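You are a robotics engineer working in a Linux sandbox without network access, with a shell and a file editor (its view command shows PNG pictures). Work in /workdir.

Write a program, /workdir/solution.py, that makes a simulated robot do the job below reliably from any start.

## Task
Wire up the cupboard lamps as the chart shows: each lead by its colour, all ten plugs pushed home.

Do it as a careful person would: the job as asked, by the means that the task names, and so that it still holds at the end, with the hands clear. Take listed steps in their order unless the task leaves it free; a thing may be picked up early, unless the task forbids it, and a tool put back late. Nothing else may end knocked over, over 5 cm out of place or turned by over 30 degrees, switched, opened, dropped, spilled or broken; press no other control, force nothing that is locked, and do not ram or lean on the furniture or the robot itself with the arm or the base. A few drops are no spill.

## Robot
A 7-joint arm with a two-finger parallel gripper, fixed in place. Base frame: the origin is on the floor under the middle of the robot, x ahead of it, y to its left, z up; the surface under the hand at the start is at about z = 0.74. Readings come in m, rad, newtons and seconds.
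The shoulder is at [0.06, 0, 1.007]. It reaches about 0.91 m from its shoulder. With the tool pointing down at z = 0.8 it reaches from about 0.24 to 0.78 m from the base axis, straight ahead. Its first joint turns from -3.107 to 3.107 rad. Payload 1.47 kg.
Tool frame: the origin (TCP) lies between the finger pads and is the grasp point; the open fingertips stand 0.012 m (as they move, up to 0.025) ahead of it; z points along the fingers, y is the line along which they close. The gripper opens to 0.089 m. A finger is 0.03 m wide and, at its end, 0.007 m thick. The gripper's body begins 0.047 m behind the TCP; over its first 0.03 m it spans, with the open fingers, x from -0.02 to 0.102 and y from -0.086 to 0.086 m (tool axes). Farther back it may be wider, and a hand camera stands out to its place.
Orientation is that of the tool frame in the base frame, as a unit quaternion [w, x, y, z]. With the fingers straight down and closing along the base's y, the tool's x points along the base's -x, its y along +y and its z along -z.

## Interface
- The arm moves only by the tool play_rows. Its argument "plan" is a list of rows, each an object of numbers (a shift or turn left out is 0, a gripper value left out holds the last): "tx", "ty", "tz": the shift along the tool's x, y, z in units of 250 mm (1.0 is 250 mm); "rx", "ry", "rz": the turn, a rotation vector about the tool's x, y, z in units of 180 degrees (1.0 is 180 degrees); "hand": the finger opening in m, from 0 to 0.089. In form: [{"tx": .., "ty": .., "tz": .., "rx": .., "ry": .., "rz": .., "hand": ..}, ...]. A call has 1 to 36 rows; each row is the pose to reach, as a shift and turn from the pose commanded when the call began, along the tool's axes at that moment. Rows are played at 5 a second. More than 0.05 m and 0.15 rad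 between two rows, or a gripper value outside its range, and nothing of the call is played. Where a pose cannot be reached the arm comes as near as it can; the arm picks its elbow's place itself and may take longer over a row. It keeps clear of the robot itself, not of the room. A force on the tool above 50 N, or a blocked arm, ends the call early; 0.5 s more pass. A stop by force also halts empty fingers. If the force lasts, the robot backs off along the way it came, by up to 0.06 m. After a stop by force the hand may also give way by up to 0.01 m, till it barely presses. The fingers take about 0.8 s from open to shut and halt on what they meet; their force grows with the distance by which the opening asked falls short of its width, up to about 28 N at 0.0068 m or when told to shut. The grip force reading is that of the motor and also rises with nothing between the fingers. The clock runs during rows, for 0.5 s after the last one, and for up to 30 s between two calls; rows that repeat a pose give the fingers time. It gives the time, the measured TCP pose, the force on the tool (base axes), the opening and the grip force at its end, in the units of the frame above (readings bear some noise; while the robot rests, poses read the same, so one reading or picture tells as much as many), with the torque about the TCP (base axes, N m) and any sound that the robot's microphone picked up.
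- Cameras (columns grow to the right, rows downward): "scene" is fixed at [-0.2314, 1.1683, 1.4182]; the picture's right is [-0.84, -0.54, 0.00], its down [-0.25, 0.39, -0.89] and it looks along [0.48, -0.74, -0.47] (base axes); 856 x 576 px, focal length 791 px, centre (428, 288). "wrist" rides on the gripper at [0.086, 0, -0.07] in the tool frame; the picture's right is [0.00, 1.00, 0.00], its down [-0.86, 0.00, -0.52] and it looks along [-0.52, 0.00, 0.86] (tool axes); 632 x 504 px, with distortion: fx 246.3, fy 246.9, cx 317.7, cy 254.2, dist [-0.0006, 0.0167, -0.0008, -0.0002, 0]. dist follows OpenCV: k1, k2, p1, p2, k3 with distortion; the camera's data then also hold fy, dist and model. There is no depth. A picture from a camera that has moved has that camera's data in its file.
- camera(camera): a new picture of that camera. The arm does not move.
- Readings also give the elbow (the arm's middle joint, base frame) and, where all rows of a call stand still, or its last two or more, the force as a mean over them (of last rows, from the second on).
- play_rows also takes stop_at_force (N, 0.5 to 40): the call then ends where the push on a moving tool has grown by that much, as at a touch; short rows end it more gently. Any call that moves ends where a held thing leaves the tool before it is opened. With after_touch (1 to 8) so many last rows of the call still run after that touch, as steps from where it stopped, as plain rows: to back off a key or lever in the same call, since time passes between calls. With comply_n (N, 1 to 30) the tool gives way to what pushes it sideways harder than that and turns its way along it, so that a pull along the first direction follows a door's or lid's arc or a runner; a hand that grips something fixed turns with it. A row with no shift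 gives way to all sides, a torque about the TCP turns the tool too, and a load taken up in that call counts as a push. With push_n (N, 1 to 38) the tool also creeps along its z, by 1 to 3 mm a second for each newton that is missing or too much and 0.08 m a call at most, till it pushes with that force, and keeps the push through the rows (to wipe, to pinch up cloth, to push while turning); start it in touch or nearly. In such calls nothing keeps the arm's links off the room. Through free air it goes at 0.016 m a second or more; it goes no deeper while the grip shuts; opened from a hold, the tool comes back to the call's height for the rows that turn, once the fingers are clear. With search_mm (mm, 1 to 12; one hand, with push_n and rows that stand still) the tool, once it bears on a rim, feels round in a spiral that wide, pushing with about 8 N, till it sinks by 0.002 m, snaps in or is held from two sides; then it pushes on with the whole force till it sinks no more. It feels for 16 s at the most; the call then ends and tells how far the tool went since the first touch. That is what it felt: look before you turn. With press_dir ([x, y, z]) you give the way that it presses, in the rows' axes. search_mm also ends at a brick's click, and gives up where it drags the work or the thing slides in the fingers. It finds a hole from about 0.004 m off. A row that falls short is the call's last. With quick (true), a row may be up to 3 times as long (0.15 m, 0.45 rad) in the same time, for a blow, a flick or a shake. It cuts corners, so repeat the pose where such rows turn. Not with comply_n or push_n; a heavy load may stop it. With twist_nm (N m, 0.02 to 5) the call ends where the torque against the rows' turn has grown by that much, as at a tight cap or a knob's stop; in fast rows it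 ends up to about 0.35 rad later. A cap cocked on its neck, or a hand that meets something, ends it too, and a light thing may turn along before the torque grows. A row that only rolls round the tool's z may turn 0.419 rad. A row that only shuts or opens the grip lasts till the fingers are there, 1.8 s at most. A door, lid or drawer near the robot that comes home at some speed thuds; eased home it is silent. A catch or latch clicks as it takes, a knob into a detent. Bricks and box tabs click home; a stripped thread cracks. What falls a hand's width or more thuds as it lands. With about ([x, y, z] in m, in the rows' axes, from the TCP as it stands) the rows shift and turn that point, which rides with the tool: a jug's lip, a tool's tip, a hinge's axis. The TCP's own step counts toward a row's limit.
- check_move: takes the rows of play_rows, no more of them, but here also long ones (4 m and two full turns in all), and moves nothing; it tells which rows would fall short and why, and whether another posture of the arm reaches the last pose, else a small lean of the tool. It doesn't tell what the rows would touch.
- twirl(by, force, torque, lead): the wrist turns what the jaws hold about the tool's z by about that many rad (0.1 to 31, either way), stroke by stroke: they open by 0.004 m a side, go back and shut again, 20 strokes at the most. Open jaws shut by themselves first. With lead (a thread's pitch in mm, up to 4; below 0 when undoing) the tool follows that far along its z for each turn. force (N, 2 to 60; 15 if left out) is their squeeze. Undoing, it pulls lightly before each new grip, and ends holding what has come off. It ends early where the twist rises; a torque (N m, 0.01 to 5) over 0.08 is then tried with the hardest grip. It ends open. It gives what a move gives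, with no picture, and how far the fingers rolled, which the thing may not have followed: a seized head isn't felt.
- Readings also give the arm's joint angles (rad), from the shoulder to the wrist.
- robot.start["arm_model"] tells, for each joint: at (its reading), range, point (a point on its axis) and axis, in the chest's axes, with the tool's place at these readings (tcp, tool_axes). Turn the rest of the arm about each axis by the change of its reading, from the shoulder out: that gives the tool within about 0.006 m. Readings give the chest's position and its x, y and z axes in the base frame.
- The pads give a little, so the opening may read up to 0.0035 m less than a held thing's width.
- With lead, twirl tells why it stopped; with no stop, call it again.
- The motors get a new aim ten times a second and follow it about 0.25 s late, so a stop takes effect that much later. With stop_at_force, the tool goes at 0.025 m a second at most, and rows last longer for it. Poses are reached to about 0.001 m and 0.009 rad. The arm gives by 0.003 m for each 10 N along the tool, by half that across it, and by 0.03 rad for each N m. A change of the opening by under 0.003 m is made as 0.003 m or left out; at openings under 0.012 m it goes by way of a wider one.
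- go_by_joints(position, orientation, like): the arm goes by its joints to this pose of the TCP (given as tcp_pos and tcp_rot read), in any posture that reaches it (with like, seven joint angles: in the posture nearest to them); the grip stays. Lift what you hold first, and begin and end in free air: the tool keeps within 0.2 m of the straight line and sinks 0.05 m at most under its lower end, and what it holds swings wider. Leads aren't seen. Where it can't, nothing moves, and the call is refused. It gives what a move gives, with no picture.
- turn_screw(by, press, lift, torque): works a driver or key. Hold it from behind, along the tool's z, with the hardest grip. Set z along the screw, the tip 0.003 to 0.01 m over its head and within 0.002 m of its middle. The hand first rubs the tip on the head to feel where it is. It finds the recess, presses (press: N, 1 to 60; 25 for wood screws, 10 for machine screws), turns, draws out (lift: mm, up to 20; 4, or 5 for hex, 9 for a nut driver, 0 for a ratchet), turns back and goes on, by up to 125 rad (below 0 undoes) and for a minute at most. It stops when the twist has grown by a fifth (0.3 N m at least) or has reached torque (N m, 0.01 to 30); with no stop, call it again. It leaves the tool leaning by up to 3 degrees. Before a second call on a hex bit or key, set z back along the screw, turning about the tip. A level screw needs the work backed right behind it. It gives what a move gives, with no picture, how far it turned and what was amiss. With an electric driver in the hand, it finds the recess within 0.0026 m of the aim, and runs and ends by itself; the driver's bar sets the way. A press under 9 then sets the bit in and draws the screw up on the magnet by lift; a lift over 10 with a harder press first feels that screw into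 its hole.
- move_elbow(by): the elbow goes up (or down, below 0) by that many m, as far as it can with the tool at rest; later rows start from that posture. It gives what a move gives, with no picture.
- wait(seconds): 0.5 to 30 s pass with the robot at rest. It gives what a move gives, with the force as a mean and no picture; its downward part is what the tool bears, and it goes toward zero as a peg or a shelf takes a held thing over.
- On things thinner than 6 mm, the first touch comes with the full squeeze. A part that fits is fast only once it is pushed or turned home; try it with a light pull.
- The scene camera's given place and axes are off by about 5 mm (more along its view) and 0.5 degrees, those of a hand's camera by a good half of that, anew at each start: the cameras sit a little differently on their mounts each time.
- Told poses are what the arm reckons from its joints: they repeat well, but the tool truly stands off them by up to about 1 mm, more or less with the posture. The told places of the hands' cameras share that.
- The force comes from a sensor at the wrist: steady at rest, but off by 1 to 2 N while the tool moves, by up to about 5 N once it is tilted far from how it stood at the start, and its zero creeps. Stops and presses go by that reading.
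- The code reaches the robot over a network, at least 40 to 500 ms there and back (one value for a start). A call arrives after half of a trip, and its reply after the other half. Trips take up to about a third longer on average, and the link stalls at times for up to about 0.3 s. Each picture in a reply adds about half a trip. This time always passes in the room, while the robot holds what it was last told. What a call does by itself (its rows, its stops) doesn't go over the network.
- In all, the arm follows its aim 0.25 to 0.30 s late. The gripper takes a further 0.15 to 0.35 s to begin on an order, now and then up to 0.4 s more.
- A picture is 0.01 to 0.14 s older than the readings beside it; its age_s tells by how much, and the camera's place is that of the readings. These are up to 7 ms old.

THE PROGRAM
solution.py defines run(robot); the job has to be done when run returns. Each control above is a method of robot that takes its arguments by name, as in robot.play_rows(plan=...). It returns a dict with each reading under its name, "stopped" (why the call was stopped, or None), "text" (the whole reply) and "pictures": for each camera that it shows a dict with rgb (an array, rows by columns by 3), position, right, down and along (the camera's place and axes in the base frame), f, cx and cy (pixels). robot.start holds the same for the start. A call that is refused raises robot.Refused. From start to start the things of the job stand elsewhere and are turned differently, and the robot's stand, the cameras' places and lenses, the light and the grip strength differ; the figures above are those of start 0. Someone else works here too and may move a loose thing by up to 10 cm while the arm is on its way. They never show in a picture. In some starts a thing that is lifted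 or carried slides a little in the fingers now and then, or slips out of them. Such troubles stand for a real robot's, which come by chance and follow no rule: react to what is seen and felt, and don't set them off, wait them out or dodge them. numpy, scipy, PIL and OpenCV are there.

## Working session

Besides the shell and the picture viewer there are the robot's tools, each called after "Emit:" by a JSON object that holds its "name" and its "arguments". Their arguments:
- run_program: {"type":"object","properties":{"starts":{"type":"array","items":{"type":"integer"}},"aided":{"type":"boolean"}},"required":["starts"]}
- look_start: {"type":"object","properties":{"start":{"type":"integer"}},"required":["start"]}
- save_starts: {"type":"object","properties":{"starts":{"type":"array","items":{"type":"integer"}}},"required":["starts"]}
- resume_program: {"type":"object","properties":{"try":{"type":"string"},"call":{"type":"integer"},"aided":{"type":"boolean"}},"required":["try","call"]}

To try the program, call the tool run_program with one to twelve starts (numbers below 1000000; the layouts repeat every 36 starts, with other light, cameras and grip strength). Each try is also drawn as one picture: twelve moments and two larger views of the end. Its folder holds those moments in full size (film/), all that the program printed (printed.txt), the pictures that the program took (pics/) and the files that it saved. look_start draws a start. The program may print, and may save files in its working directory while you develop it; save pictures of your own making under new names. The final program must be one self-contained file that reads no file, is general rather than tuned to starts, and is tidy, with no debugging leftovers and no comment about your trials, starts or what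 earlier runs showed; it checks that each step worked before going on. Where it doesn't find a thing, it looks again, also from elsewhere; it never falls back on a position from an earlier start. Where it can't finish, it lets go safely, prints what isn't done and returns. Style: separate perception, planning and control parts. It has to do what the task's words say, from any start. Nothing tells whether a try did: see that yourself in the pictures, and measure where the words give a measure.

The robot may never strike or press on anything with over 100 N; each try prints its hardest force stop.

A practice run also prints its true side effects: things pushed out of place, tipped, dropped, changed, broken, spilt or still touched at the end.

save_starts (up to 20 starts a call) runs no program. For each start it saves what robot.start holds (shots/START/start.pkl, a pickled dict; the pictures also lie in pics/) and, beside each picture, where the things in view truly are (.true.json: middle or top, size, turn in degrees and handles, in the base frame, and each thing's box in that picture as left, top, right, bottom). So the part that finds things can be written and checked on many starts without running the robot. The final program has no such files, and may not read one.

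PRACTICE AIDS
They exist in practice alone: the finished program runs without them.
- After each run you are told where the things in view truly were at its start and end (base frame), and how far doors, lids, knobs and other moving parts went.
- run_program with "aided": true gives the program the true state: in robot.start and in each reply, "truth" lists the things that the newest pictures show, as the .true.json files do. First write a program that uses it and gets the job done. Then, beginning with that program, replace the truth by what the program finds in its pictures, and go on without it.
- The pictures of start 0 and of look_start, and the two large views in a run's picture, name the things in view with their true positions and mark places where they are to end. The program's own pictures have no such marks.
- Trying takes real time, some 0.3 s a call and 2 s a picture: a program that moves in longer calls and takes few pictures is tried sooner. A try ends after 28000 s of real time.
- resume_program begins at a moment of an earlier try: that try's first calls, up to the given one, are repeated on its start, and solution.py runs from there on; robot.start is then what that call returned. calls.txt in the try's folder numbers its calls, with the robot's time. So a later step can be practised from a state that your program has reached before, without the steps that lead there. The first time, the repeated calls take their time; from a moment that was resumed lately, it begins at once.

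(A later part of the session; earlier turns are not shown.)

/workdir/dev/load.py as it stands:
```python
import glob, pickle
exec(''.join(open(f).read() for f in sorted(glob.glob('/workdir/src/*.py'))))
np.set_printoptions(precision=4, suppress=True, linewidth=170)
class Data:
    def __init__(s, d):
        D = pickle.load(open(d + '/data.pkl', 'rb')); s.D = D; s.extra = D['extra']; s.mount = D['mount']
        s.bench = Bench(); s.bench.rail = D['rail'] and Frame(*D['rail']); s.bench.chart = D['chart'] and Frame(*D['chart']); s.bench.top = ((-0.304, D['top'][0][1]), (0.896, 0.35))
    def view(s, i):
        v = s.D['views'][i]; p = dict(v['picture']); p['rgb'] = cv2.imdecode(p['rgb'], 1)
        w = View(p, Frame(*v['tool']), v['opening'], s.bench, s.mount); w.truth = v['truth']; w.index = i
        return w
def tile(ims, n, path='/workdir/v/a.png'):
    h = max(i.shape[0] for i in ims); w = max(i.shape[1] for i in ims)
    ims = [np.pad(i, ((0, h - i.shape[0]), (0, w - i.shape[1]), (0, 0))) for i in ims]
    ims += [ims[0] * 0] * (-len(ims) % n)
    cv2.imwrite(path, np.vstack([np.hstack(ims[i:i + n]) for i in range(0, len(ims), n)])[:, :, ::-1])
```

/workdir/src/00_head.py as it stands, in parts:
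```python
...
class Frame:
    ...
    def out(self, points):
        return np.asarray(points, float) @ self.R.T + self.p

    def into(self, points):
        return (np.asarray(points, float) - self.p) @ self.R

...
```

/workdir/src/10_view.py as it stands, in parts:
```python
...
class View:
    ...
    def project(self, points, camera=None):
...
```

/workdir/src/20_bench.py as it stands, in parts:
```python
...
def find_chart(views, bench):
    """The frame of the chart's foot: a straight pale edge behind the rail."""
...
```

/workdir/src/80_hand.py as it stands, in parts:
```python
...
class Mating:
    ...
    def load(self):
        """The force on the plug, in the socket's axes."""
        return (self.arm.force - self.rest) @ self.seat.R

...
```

Emit:
{"name": "run_program", "arguments": {"starts": [41,68,96,77], "aided": true}}

```text
start 41: the program ran to its end; ended at 2313 s after 939 calls; force stops 0; side effects: none; picture: runs/033_start41/film.png
truly, at the start (base frame, m): black lead middle [0.579, 0.491, 0.743]; black plug middle [0.571, 0.592, 0.746], turned -84.0 degrees; black plug middle [0.588, 0.39, 0.746], turned -84.0 degrees; grey lead middle [0.475, 0.367, 0.743]; grey plug middle [0.507, 0.464, 0.746], turned -109.0 degrees; grey plug middle [0.442, 0.271, 0.746], turned -111.0 degrees; red lead middle [0.53, 0.153, 0.743]; red plug middle [0.528, 0.265, 0.746], turned -95.0 degrees; red plug middle [0.531, 0.041, 0.746], turned -90.0 degrees; yellow lead middle [0.505, 0.156, 0.743]; yellow plug middle [0.505, 0.342, 0.746], turned -174.0 degrees; yellow plug middle [0.506, -0.031, 0.746], turned -160.0 degrees; blue lead middle [0.795, 0.208, 0.743]; blue plug middle [0.757, 0.477, 0.746], turned -119.0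 degrees; blue plug middle [0.836, -0.058, 0.746], turned -67.0 degrees
truly, at the end (base frame, m): black lead middle [0.579, 0.491, 0.743]; black plug middle [0.571, 0.592, 0.746], turned -84.0 degrees; black plug middle [0.588, 0.39, 0.746], turned -84.0 degrees; grey lead middle [0.475, 0.367, 0.743]; grey plug middle [0.507, 0.464, 0.746], turned -109.0 degrees; grey plug middle [0.442, 0.271, 0.746], turned -111.0 degrees; red lead middle [0.53, 0.153, 0.743]; red plug middle [0.528, 0.265, 0.746], turned -95.0 degrees; red plug middle [0.531, 0.041, 0.746], turned -90.0 degrees; yellow lead middle [0.505, 0.156, 0.743]; yellow plug middle [0.505, 0.342, 0.746], turned -174.0 degrees; yellow plug middle [0.506, -0.031, 0.746], turned -160.0 degrees; blue lead middle [0.768, 0.103, 0.759]; blue plug middle [0.741, -0.048, 0.751], turned 161.0 degrees; blue plug middle [0.813, 0.082, 0.754], turned 155.0 degrees
Setback with blue: the fingers did not close on the cord.
Setback with blue: no plug that can be taken is in sight.
Setback with blue: no plug that can be taken is in sight.
Not done: no plug is home in power unit OUT, dimmer IN, dimmer OUT, splitter IN, splitter A, splitter B, splitter C, sink lamp, rack lamp, coffee lamp.

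start 68: the program ran to its end; ended at 498 s after 310 calls; force stops 0; side effects: none; picture: runs/033_start68/film.png
truly, at the start (base frame, m): black lead middle [0.407, 0.352, 0.743]; black plug middle [0.407, 0.454, 0.746], turned -89.0 degrees; black plug middle [0.406, 0.251, 0.746], turned -89.0 degrees; grey lead middle [0.365, 0.516, 0.743]; grey plug middle [0.415, 0.605, 0.746], turned -120.0 degrees; grey plug middle [0.315, 0.428, 0.746], turned -122.0 degrees; red lead middle [0.442, -0.012, 0.743]; red plug middle [0.441, 0.1, 0.746], turned -95.0 degrees; red plug middle [0.442, -0.124, 0.746], turned -91.0 degrees; yellow lead middle [0.377, 0.027, 0.743]; yellow plug middle [0.361, 0.214, 0.746], turned -170.0 degrees; yellow plug middle [0.392, -0.159, 0.746], turned -155.0 degrees; blue lead middle [0.67, 0.177, 0.744]; blue plug middle [0.62, 0.443, 0.746], turned 65.0 degrees; blue plug middle [0.716, -0.089, 0.746], turned 124.0 degrees
truly, at the end (base frame, m): black lead middle [0.407, 0.352, 0.743]; black plug middle [0.407, 0.454, 0.746], turned -89.0 degrees; black plug middle [0.406, 0.251, 0.746], turned -89.0 degrees; grey lead middle [0.365, 0.516, 0.743]; grey plug middle [0.415, 0.605, 0.746], turned -120.0 degrees; grey plug middle [0.315, 0.428, 0.746], turned -122.0 degrees; red lead middle [0.442, -0.012, 0.743]; red plug middle [0.441, 0.1, 0.746], turned -95.0 degrees; red plug middle [0.442, -0.124, 0.746], turned -91.0 degrees; yellow lead middle [0.377, 0.027, 0.743]; yellow plug middle [0.361, 0.214, 0.746], turned -170.0 degrees; yellow plug middle [0.392, -0.159, 0.746], turned -155.0 degrees; blue lead middle [0.661, 0.15, 0.755]; blue plug middle [0.678, 0.312, 0.75], turned -176.0 degrees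; blue plug middle [0.713, -0.035, 0.746], turned -168.0 degrees; wiring chart middle [0.789, 0.312, 0.873], turned -106.0 degrees
Setback with blue: the pinched cord could not be moved.
Setback with blue: the pinched cord is out of reach.
Setback with blue: the pinched cord is out of reach.
Setback with blue: the pinched cord is out of reach.
Setback with blue: the pinched cord is out of reach.
Setback with blue: the pinched cord is out of reach.
Not done: no plug is home in power unit OUT, dimmer IN, dimmer OUT, splitter IN, splitter A, splitter B, splitter C, sink lamp, rack lamp, coffee lamp.

start 96: the program ran to its end; ended at 408 s after 249 calls; force stops 0; side effects: none; picture: runs/033_start96/film.png
truly, at the start (base frame, m): black lead middle [0.428, 0.48, 0.743]; black plug middle [0.42, 0.582, 0.746], turned -84.0 degrees; black plug middle [0.437, 0.379, 0.746], turned -84.0 degrees; grey lead middle [0.33, 0.431, 0.743]; grey plug middle [0.354, 0.53, 0.746], turned -104.0 degrees; grey plug middle [0.307, 0.332, 0.746], turned -106.0 degrees; red lead middle [0.391, 0.211, 0.743]; red plug middle [0.384, 0.322, 0.746], turned -170.0 degrees; red plug middle [0.396, 0.099, 0.746], turned 176.0 degrees; yellow lead middle [0.411, 0.072, 0.743]; yellow plug middle [0.409, 0.258, 0.746], turned -170.0 degrees; yellow plug middle [0.405, -0.115, 0.746], turned -175.0 degrees; blue lead middle [0.626, 0.202, 0.743]; blue plug middle [0.684, 0.462, 0.747], turned -122.0 degrees; blue plug middle [0.596, -0.067, 0.746], turned 73.0 degrees; wiring chart middle [0.763, 0.212, 0.873], turned -85.0 degrees
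truly, at the end (base frame, m): black lead middle [0.428, 0.48, 0.743]; black plug middle [0.42, 0.582, 0.746], turned -84.0 degrees; black plug middle [0.437, 0.379, 0.746], turned -84.0 degrees; grey lead middle [0.33, 0.431, 0.743]; grey plug middle [0.354, 0.53, 0.746], turned -104.0 degrees; grey plug middle [0.307, 0.332, 0.746], turned -106.0 degrees; red lead middle [0.391, 0.211, 0.743]; red plug middle [0.384, 0.322, 0.746], turned -170.0 degrees; red plug middle [0.396, 0.099, 0.746], turned 176.0 degrees; yellow lead middle [0.411, 0.072, 0.743]; yellow plug middle [0.409, 0.258, 0.746], turned -170.0 degrees; yellow plug middle [0.405, -0.115, 0.746], turned -175.0 degrees; blue lead middle [0.376, 0.076, 0.762]; blue plug middle [0.466, -0.099, 0.776], turned -148.0 degrees; blue plug middle [0.465, 0.276, 0.775], turned -179.0 degrees
Not done: no plug is home in power unit OUT, dimmer IN, dimmer OUT, splitter IN, splitter B, splitter C, sink lamp, rack lamp.

start 77: the program ran to its end; ended at 786 s after 441 calls; force stops 0; side effects: none; picture: runs/033_start77/film.png
truly, at the start (base frame, m): black lead middle [0.579, 0.491, 0.743]; black plug middle [0.57, 0.593, 0.746], turned -84.0 degrees; black plug middle [0.588, 0.39, 0.746], turned -84.0 degrees; grey lead middle [0.475, 0.368, 0.743]; grey plug middle [0.507, 0.464, 0.746], turned -109.0 degrees; grey plug middle [0.442, 0.271, 0.746], turned -111.0 degrees; red lead middle [0.53, 0.153, 0.743]; red plug middle [0.528, 0.265, 0.746], turned -95.0 degrees; red plug middle [0.531, 0.041, 0.746], turned -90.0 degrees; yellow lead middle [0.505, 0.156, 0.743]; yellow plug middle [0.505, 0.343, 0.746], turned -174.0 degrees; yellow plug middle [0.506, -0.031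, 0.746], turned -160.0 degrees; blue lead middle [0.795, 0.208, 0.743]; blue plug middle [0.757, 0.477, 0.746], turned -116.0 degrees; blue plug middle [0.836, -0.058, 0.746], turned -66.0 degrees
truly, at the end (base frame, m): black lead middle [0.579, 0.491, 0.743]; black plug middle [0.57, 0.593, 0.746], turned -84.0 degrees; black plug middle [0.588, 0.39, 0.746], turned -84.0 degrees; grey lead middle [0.475, 0.368, 0.743]; grey plug middle [0.507, 0.464, 0.746], turned -109.0 degrees; grey plug middle [0.442, 0.271, 0.746], turned -111.0 degrees; red lead middle [0.53, 0.153, 0.743]; red plug middle [0.528, 0.265, 0.746], turned -95.0 degrees; red plug middle [0.531, 0.041, 0.746], turned -30.0 degrees; yellow lead middle [0.505, 0.156, 0.743]; yellow plug middle [0.505, 0.343, 0.746], turned 146.0 degrees; yellow plug middle [0.506, -0.031, 0.746], turned 165.0 degrees; blue lead middle [0.556, 0.046, 0.766]; blue plug middle [0.616, -0.149, 0.777], turned -172.0 degrees; blue plug middle [0.615, 0.226, 0.775], turned -89.0 degrees; basket divider middle [0.735, 0.884, 0.809], turned -90.0 degrees
Setback with blue: the fingers did not close on the cord.
Not done: no plug is home in power unit OUT, dimmer IN, dimmer OUT, splitter IN, splitter B, splitter C, sink lamp, rack lamp.
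```

```bash
cd /workdir; cat > dev/rk.py <<'EOF'
#!/usr/bin/env python3
"""rk.py RUN: one line per tug (last step), plus events"""
import re,sys
last=None
def flush():
    global last
    if last: print(last[1]); last=None
for l in open(f'/workdir/runs/{sys.argv[1]}/log.txt'):
    if l.startswith('+'):
        hi=float(re.search(r'tcp \[[^,]*,[^,]*, ([^\]]*)\]',l)[1])>65
        if last and last[0]!=hi: flush()
        last=(hi,l.strip().replace("'",'').replace('.0,',',').replace('.0]',']').replace('blue, ','').replace('(','').replace(')','')[:110])
    elif l.startswith(('*','!')): flush(); print(l.strip()[:110])
flush()
EOF
for s in 41 68 77; do echo == $s; python3 dev/rk.py 033_start$s | head -48; done
```

```text
== 41
* pinch blue 0.183 chart [0.8489, 0.2585, 0.74] -100.0343
+ tcp [286, -9, 93] w 0.0012 shift 0.0253 [[-3, -65], [329, 67], wiri, [30, 96]]
+ tcp [58, -43, 42] w 0.0012 shift -0.0219 [[-137, -131], [255, 59], wiri, [-20, 90]]
+ tcp [296, -8, 93] w 0.0012 shift 0.02 [[9, -69], [272, 117], wiri, [27, 98]]
+ tcp [57, -43, 42] w 0.0012 shift -0.0245 [[-102, -126], [230, 82], wiri, [-19, 96]]
+ tcp [319, -9, 93] w 0.0012 shift 0.0226 [[30, -65], [249, 128], wiri, [34, 103]]
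+ tcp [58, -42, 42] w 0.0012 shift -0.0213 [[-74, -123], [228, 81], wiri, [-12, 100]]
+ tcp [341, -9, 92] w 0.0007 shift 0.0234 [[52, -63], [254, 119], wiri, [37, 105]]
+ tcp [46, -42, 42] w 0.0007 shift -0.0206 [[-54, -122], [225, 66], wiri, [-12, 98]]
+ tcp [352, -8, 93] w 0.0007 shift 0.0162 [[66, -72], [249, 107], wiri, [29, 105]]
+ tcp [47, -43, 42] w 0.0007 shift -0.0201 [[-26, -121], [192, 79], wiri, [-10, 99]]
+ tcp [363, -9, 93] w 0.0005 shift 0.0171 [[77, -72], [250, 103], wiri, [30, 105]]
+ tcp [46, -42, 42] w 0.0005 shift -0.0184 [[196, 74], wiri, [-8, 100]]
+ tcp [373, -8, 92] w 0.0005 shift 0.0165 [[89, -68], [251, 95], wiri, [30, 106]]
+ tcp [36, -43, 42] w 0.0005 shift -0.02 [[194, 63], wiri, [-11, 100]]
+ tcp [384, -9, 92] w 0.0005 shift 0.0161 [[101, -71], [249, 87], wiri, [29, 106]]
+ tcp [36, -42, 42] w 0.0005 shift -0.018 [[198, 59], wiri, [-7, 101]]
+ tcp [407, -9, 93] w 0.0005 shift 0.0241 [[123, -67], [258, 82], wiri, [39, 106]]
+ tcp [25, -43, 43] w 0.0005 shift -0.0195 [[35, -116], [214, 38], wiri, [-10, 99]]
+ tcp [406, -9, 92] w 0.0005 shift 0.0161 [[125, -72], [247, 69], wiri, [29, 105]]
+ tcp [25, -43, 42] w 0.0005 shift -0.0178 [[35, -116], [207, 41], wiri, [-7, 101]]
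+ tcp [417, -9, 93] w 0.0005 shift 0.021 [[135, -68], [253, 68], wiri, [35, 106]]
+ tcp [14, -42, 43] w 0.0005 shift -0.0219 [[45, -114], [206, 31], wiri, [-12, 99]]
+ tcp [417, -9, 93] w 0.0005 shift 0.0171 [[136, -71], [248, 62], wiri, [30, 105]]
+ tcp [14, -43, 42] w 0.0005 shift -0.0195 [[44, -115], [209, 30], wiri, [-8, 102]]
+ tcp [428, -9, 93] w 0.0005 shift 0.0173 [[145, -68], [252, 55], wiri, [31, 106]]
+ tcp [3, -43, 42] w 0.0005 shift -0.0206 [[49, -114], [204, 22], wiri, [-10, 101]]
+ tcp [439, -9, 93] w 0.0005 shift 0.018 [[157, -67], [242, 48], wiri, [32, 106]]
+ tcp [3, -42, 42] w 0.0005 shift -0.0173 [[54, -113], [210, 19], wiri, [-5, 104]]
+ tcp [450, -9, 92] w 0.0005 shift 0.0239 [[167, -64], [262, 44], wiri, [39, 108]]
+ tcp [-8, -43, 43] w 0.0005 shift -0.0212 [[203, 9], wiri, [-11, 101]]
+ tcp [450, -9, 92] w 0.0005 shift 0.0209 [[170, -68], [233, 38], wiri, [36, 106]]
+ tcp [-8, -42, 42] w 0.0005 shift -0.0237 [[190, 14], wiri, [-12, 101]]
+ tcp [450, -9, 93] w 0.0005 shift 0.0201 [[233, 39], wiri, [34, 107]]
+ tcp [3, -42, 43] w 0.0005 shift -0.0169 [[221, -70], [202, 23], wiri, [-2, 107]]
+ tcp [450, -8, 92] w 0.0005 shift 0.0186 [[290, -50], [234, 40], wiri, [35, 109]]
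+ tcp [-8, -42, 43] w 0.0005 shift -0.0225 [[187, -43], [203, 11], wiri, [-11, 102]]
+ tcp [450, -9, 93] w 0.0005 shift 0.0215 [[266, -19], [234, 37], wiri, [35, 106]]
+ tcp [-8, -42, 42] w 0.0005 shift -0.0212 [[175, -52], [192, 15], wiri, [-9, 102]]
+ tcp [450, -8, 92] w 0.0005 shift 0.0216 [[249, -22], [234, 36], wiri, [36, 106]]
+ tcp [-8, -42, 42] w 0.0005 shift -0.0215 [[173, -55], [199, 10], wiri, [-11, 101]]
* rock True
* pinch blue 0.209 chart [0.8602, 0.281, 0.74] -106.0343
+ tcp [448, -9, 128] w 0.0023 shift 0.048 [[254, -38], wiri, [52, 96]]
+ tcp [10, -44, 41] w 0.0023 shift 0.0015 [[187, -49], wiri, [1, 90]]
+ tcp [448, -9, 128] w 0.0023 shift 0.0488 [[254, -29], wiri, [52, 94]]
+ tcp [9, -44, 41] w 0.0023 shift 0.0032 [[184, -50], wiri, [3, 89]]
+ tcp [448, -9, 128] w 0.0023 shift 0.0489 [[258, -26], wiri, [52, 94]]
== 68
* pinch blue 0.135 chart [0.6825, 0.3237, 0.74] -99.0135
+ tcp [192, -5, 92] w 0.0028 shift 0.0167 [[46, -27], [396, 88], wiri, [23, 99]]
+ tcp [22, -39, 44] w 0.0028 shift -0.0189 [[-140, -31], [369, 96], wiri, [-14, 89]]
+ tcp [214, -5, 92] w 0.0028 shift 0.0165 [[66, -7], [368, 81], wiri, [22, 97]]
+ tcp [21, -39, 44] w 0.0028 shift -0.0191 [[-140, -16], [367, 97], wiri, [-14, 92]]
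+ tcp [226, -5, 91] w 0.0028 shift 0.0177 [[76, -12], [374, 85], wiri, [24, 98]]
+ tcp [22, -38, 44] w 0.0024 shift -0.0174 [[-141, -22], [365, 97], wiri, [-11, 94]]
+ tcp [247, -5, 93] w 0.0024 shift 0.0253 [[99, -11], [360, 86], wiri, [32, 99]]
+ tcp [22, -39, 44] w 0.0024 shift -0.0177 [[-140, -22], [363, 99], wiri, [-10, 95]]
+ tcp [258, -5, 91] w 0.0016 shift 0.0178 [[109, -18], [361, 86], wiri, [25, 101]]
+ tcp [11, -39, 44] w 0.0016 shift -0.0236 [[-151, -20], [356, 97], wiri, [-14, 99]]
+ tcp [291, -5, 92] w 0.0008 shift 0.0225 [[144, -21], [353, 87], wiri, [32, 104]]
+ tcp [11, -39, 44] w 0.0004 shift -0.0182 [[-151, -20], [355, 99], wiri, [-8, 100]]
+ tcp [313, -4, 91] w 0.0004 shift 0.0161 [[166, -19], [352, 88], wiri, [26, 106]]
+ tcp [0, -39, 44] w 0.0004 shift -0.0229 [[-162, -16], [347, 95], wiri, [-11, 104]]
+ tcp [336, -4, 91] w 0.0004 shift 0.0192 [[188, -18], [345, 88], wiri, [31, 109]]
+ tcp [-0, -39, 44] w 0.0 shift -0.0189 [[-161, -10], [345, 101], wiri, [-5, 107]]
! step  SETBACK the pinched cord could not be moved
* pinch blue 0.201 chart [0.6971, 0.3436, 0.74] -105.5135
! step  SETBACK the pinched cord is out of reach
* pinch blue 0.189 chart [0.697, 0.3434, 0.74] -105.5135
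! step  SETBACK the pinched cord is out of reach
* pinch blue 0.181 chart [0.6971, 0.3432, 0.74] -105.5135
! step  SETBACK the pinched cord is out of reach
* pinch blue 0.201 chart [0.6971, 0.3436, 0.74] -105.5135
! step  SETBACK the pinched cord is out of reach
* pinch blue 0.191 chart [0.6977, 0.3447, 0.74] -106.0135
! step  SETBACK the pinched cord is out of reach
== 77
* pinch blue 0.179 chart [0.8475, 0.2616, 0.74] -100.4915
! step  SETBACK the fingers did not close on the cord
* pinch blue 0.184 chart [0.8469, 0.2637, 0.74] -100.4915
+ tcp [268, -9, 96] w 0.0021 shift 0.019 [[-9, -73], [322, 65], wiri, [24, 97]]
+ tcp [65, -42, 43] w 0.0021 shift -0.0145 [[272, 62], wiri, [-12, 90]]
+ tcp [289, -9, 97] w 0.0021 shift 0.0247 [[11, -69], [283, 113], wiri, [30, 97]]
+ tcp [54, -44, 42] w 0.0015 shift -0.02 [[-106, -125], [242, 77], wiri, [-14, 95]]
+ tcp [312, -9, 96] w 0.0015 shift 0.0232 [[32, -67], [252, 124], wiri, [32, 103]]
+ tcp [53, -43, 42] w 0.0011 shift -0.018 [[232, 83], wiri, [-9, 100]]
+ tcp [333, -9, 96] w 0.0008 shift 0.0225 [[55, -66], [255, 117], wiri, [33, 106]]
+ tcp [43, -43, 42] w 0.0008 shift -0.0199 [[232, 67], wiri, [-11, 99]]
+ tcp [355, -8, 96] w 0.0008 shift 0.022 [[82, -70], [253, 109], wiri, [33, 106]]
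+ tcp [43, -42, 42] w 0.0008 shift -0.0156 [[232, 67], wiri, [-6, 102]]
+ tcp [378, -8, 96] w 0.0004 shift 0.0247 [[258, 101], wiri, [36, 106]]
+ tcp [32, -43, 42] w 0.0004 shift -0.0174 [[227, 54], wiri, [-8, 99]]
+ tcp [388, -8, 96] w 0.0004 shift 0.0214 [[244, 92], wiri, [32, 106]]
+ tcp [32, -42, 42] w 0.0004 shift -0.0153 [[220, 57], wiri, [-5, 102]]
+ tcp [399, -8, 96] w 0.0004 shift 0.0205 [[243, 84], wiri, [32, 107]]
+ tcp [22, -42, 43] w 0.0004 shift -0.0181 [[221, 43], wiri, [-9, 100]]
+ tcp [410, -9, 96] w 0.0004 shift 0.02 [[221, 74], wiri, [30, 105]]
+ tcp [22, -43, 43] w 0.0004 shift -0.0158 [[211, 45], wiri, [-6, 102]]
+ tcp [421, -9, 96] w 0.0004 shift 0.0241 [[248, 72], wiri, [35, 106]]
+ tcp [11, -43, 42] w 0.0004 shift -0.0229 [[215, 35], wiri, [-13, 100]]
+ tcp [421, -9, 96] w 0.0004 shift 0.0198 [[190, -46], [224, 66], wiri, [30, 104]]
+ tcp [11, -42, 43] w 0.0004 shift -0.019 [[184, -60], [213, 35], wiri, [-8, 102]]
+ tcp [476, -9, 96] w 0.0004 shift -0.0074 [[296, 43]]
* rock True
* pinch blue None chart [0.857, 0.2722, 0.74] -104.4915
```

```bash
cd /workdir && grep -B4 "draw\|could not be moved" runs/033_start68/log.txt | head -8 | cut -c1-330; cat dev/mkstate.py; cut -c1-400 dev/state.py; echo; cat dev/x5.py | head -40; grep -n -A1 "tcp \[36.0, -42.0, 42.0\] w 0.0005 shift -0.018 " runs/033_start41/log.txt | cut -c1-150; grep real runs/033*/log.txt
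```

```text
  #194 play 4 {'stop_at_force': 12.0} t 334.8 [0.6442, 0.33, 0.7842] ypr [-97.9, 10.6, 13.7] F [0.1, -1.1, -0.3] w 0.0 q [0.6, 0.7, -0.1, 1.7, 0.1, 0.5, 2.2] 
+ tcp [-0.0, -39.0, 44.0] w 0.0 shift -0.0189 [('blue', [-161, -10]), ('blue', [345, 101]), ('wiri', [-5, 107])]
  #196 play 36 {'stop_at_force': 12.0} t 342.8 [0.6352, 0.1526, 0.8103] ypr [-98.8, 4.7, 6.1] F [0.1, 0.1, 0.1] w 0.0 q [0.3, 0.5, -0.1, 1.8, 0.1, 0.7, 1.9] 
  #197 play 29 {'stop_at_force': 12.0} t 344.0 [0.6352, 0.1356, 0.8129] ypr [-98.9, 4.1, 5.3] F [0.2, 0.1, 0.0] w 0.0 q [0.3, 0.5, -0.1, 1.8, 0.1, 0.7, 1.9] ['stopped in row 4: the held thing left the tool; the commanded pose is now the measured one']
! step  SETBACK the pinched cord could not be moved
#!/usr/bin/env python3
"""mkstate.py RUN : write dev/state.py with the surveyed state of that run embedded"""
import sys,pickle,re
run=sys.argv[1]; s=int(re.search(r'start(\d+)',run).group(1))
D=pickle.load(open(f'/workdir/runs/{run}/data.pkl','rb'))
S=pickle.load(open(f'/workdir/shots/{s%36}/start.pkl','rb'))
import numpy as np
L=lambda x:[np.asarray(y).tolist() for y in x]
st={k:S[k] for k in ('arm_model','chest position','chest axes')}
import json
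st=json.loads(json.dumps(st,default=lambda a:np.asarray(a).tolist()))
open('/workdir/dev/state.py','w').write(f'''
def resumed_job(robot, plugged=()):
    robot.start = dict(robot.start); robot.start.update({st!r})
    job = Job(robot); b = job.bench
    b.rail = Frame(*map(np.array, {L(D['rail'])!r})); b.chart = Frame(*map(np.array, {L(D['chart'])!r})); b.top = {np.array(D['top']).tolist()!r}
    job.eyes.mount = np.array({D['mount'].tolist()!r})
    job.wiring = {{'black': ['power unit OUT', 'dimmer IN'], 'grey': ['dimmer OUT', 'splitter IN'], 'red': ['splitter C', 'sink lamp'], 'yellow': ['splitter B', 'rack lamp'], 'blue': ['splitter A', 'coffee lamp']}}
    for c in plugged:
        for s in job.wiring.get(c, [c]): b.plugged[s] = [k for k, v in job.wiring.items() if s in v][0]
    return job
''')

def resumed_job(robot, plugged=()):
    robot.start = dict(robot.start); robot.start.update({'arm_model': {'at': [-0.61069, -0.23073, 0.19391, 2.19911, 0.04782, 1.1692, 2.7009], 'range': [[-3.05433, 3.05433], [-2.02458, 2.05949], [-3.05433, 3.05433], [-0.05236, 3.15905], [-3.05433, 3.05433], [-1.65806, 3.10669], [-3.05433, 3.05433]], 'point': [[0.06, 0.0, 0.0], [0.06, 0.0, 0.0], [0.0051, 0.0384, 0.2852], [0.052, 0.018, 0.297], [0.36
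    job = Job(robot); b = job.bench
    b.rail = Frame(*map(np.array, [[0.629661260614725, 0.4912452333508997, 0.74], [[4.909177771090096e-05, 0.9999999987949987, 0.0], [-0.9999999987949987, 4.909177771090096e-05, 0.0], [0.0, 0.0, 1.0]]])); b.chart = Frame(*map(np.array, [[0.8478636213753292, 0.25957930613505786, 0.74], [[-0.17359983149438524, 0.9848162765232513, 0.0], [-0.9848162765232513, -0.17359983149438524, 0.0], [0.0, 0.0, 1.0
    job.eyes.mount = np.array([-9.661117373759197e-05, -0.0002635029965763208, -0.0002587929144151659, 0.0008596201983069416, -0.0015869426017709595, -0.0008023665833995756])
    job.wiring = {'black': ['power unit OUT', 'dimmer IN'], 'grey': ['dimmer OUT', 'splitter IN'], 'red': ['splitter C', 'sink lamp'], 'yellow': ['splitter B', 'rack lamp'], 'blue': ['splitter A', 'coffee lamp']}
    for c in plugged:
        for s in job.wiring.get(c, [c]): b.plugged[s] = [k for k, v in job.wiring.items() if s in v][0]
    return job

def run(robot):
    job = resumed_job(robot); arm, hand, b = job.arm, job.hand, job.bench
    C = b.chart; s = arm.aim
    def at(x, y, z): return Frame(C.out([x, y, z]), s.R)
    job.eyes.snap()
    for p in [(0.15, -0.035, 0.05), (0.19, -0.03, 0.055), (0.22, -0.025, 0.06), (0.257, -0.021, 0.065), (0.30, -0.021, 0.10)]:
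        arm.move(at(*p), speed=0.02); report(job, 'p'); job.eyes.snap()
205:+ tcp [36.0, -42.0, 42.0] w 0.0005 shift -0.018 [('blue', [198, 59]), ('wiri', [-7, 101])]
206-  #202 play 36 {'stop_at_force': 12.0} t 420.7 [0.7884, 0.0549, 0.8089] ypr [-99.8, 6.1, 15.2] F [-0.1, -0.1, -0.4] w 0.0005 q [0.1, 0.9, -0.1, 1.
runs/033_start41/log.txt:real 5963.6662 cpu 50.8402 rss 427
runs/033_start68/log.txt:real 950.2298 cpu 31.5783 rss 429
runs/033_start77/log.txt:real 1737.973 cpu 29.4356 rss 451
runs/033_start96/log.txt:real 672.9491 cpu 19.0738 rss 449
```

```bash
cd /workdir && cat > /tmp/v.py <<'EOF'
exec(open('/workdir/dev/load.py').read())
ims=[]
for r,ids in (('runs/033_start41',(29,30,31,28)),('runs/033_start68',(29,30,31,28))):
    d=Data(r); b=d.bench
    b.chart=find_chart([d.view(i) for i in (25,26,27)],b); c=b.chart.out([0.205,0.01,0.005])
    vs=sorted([d.view(i) for i in ids],key=lambda v:-b.chart.into(v.camera.p)[0])[:3]
    for v in vs:
        u=np.round(v.project(c)).astype(int); im=np.pad(v.rgb,((60,60),(60,60),(0,0)))[u[1]+60-50:u[1]+60+50,u[0]+60-55:u[0]+60+55]
        if im.size: ims.append(np.clip(cv2.resize(im,None,fx=4,fy=4,interpolation=cv2.INTER_CUBIC)*1.4,0,255).astype(np.uint8))
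tile(ims,3)
EOF
python3 /tmp/v.py
```

```text
(no output)
```

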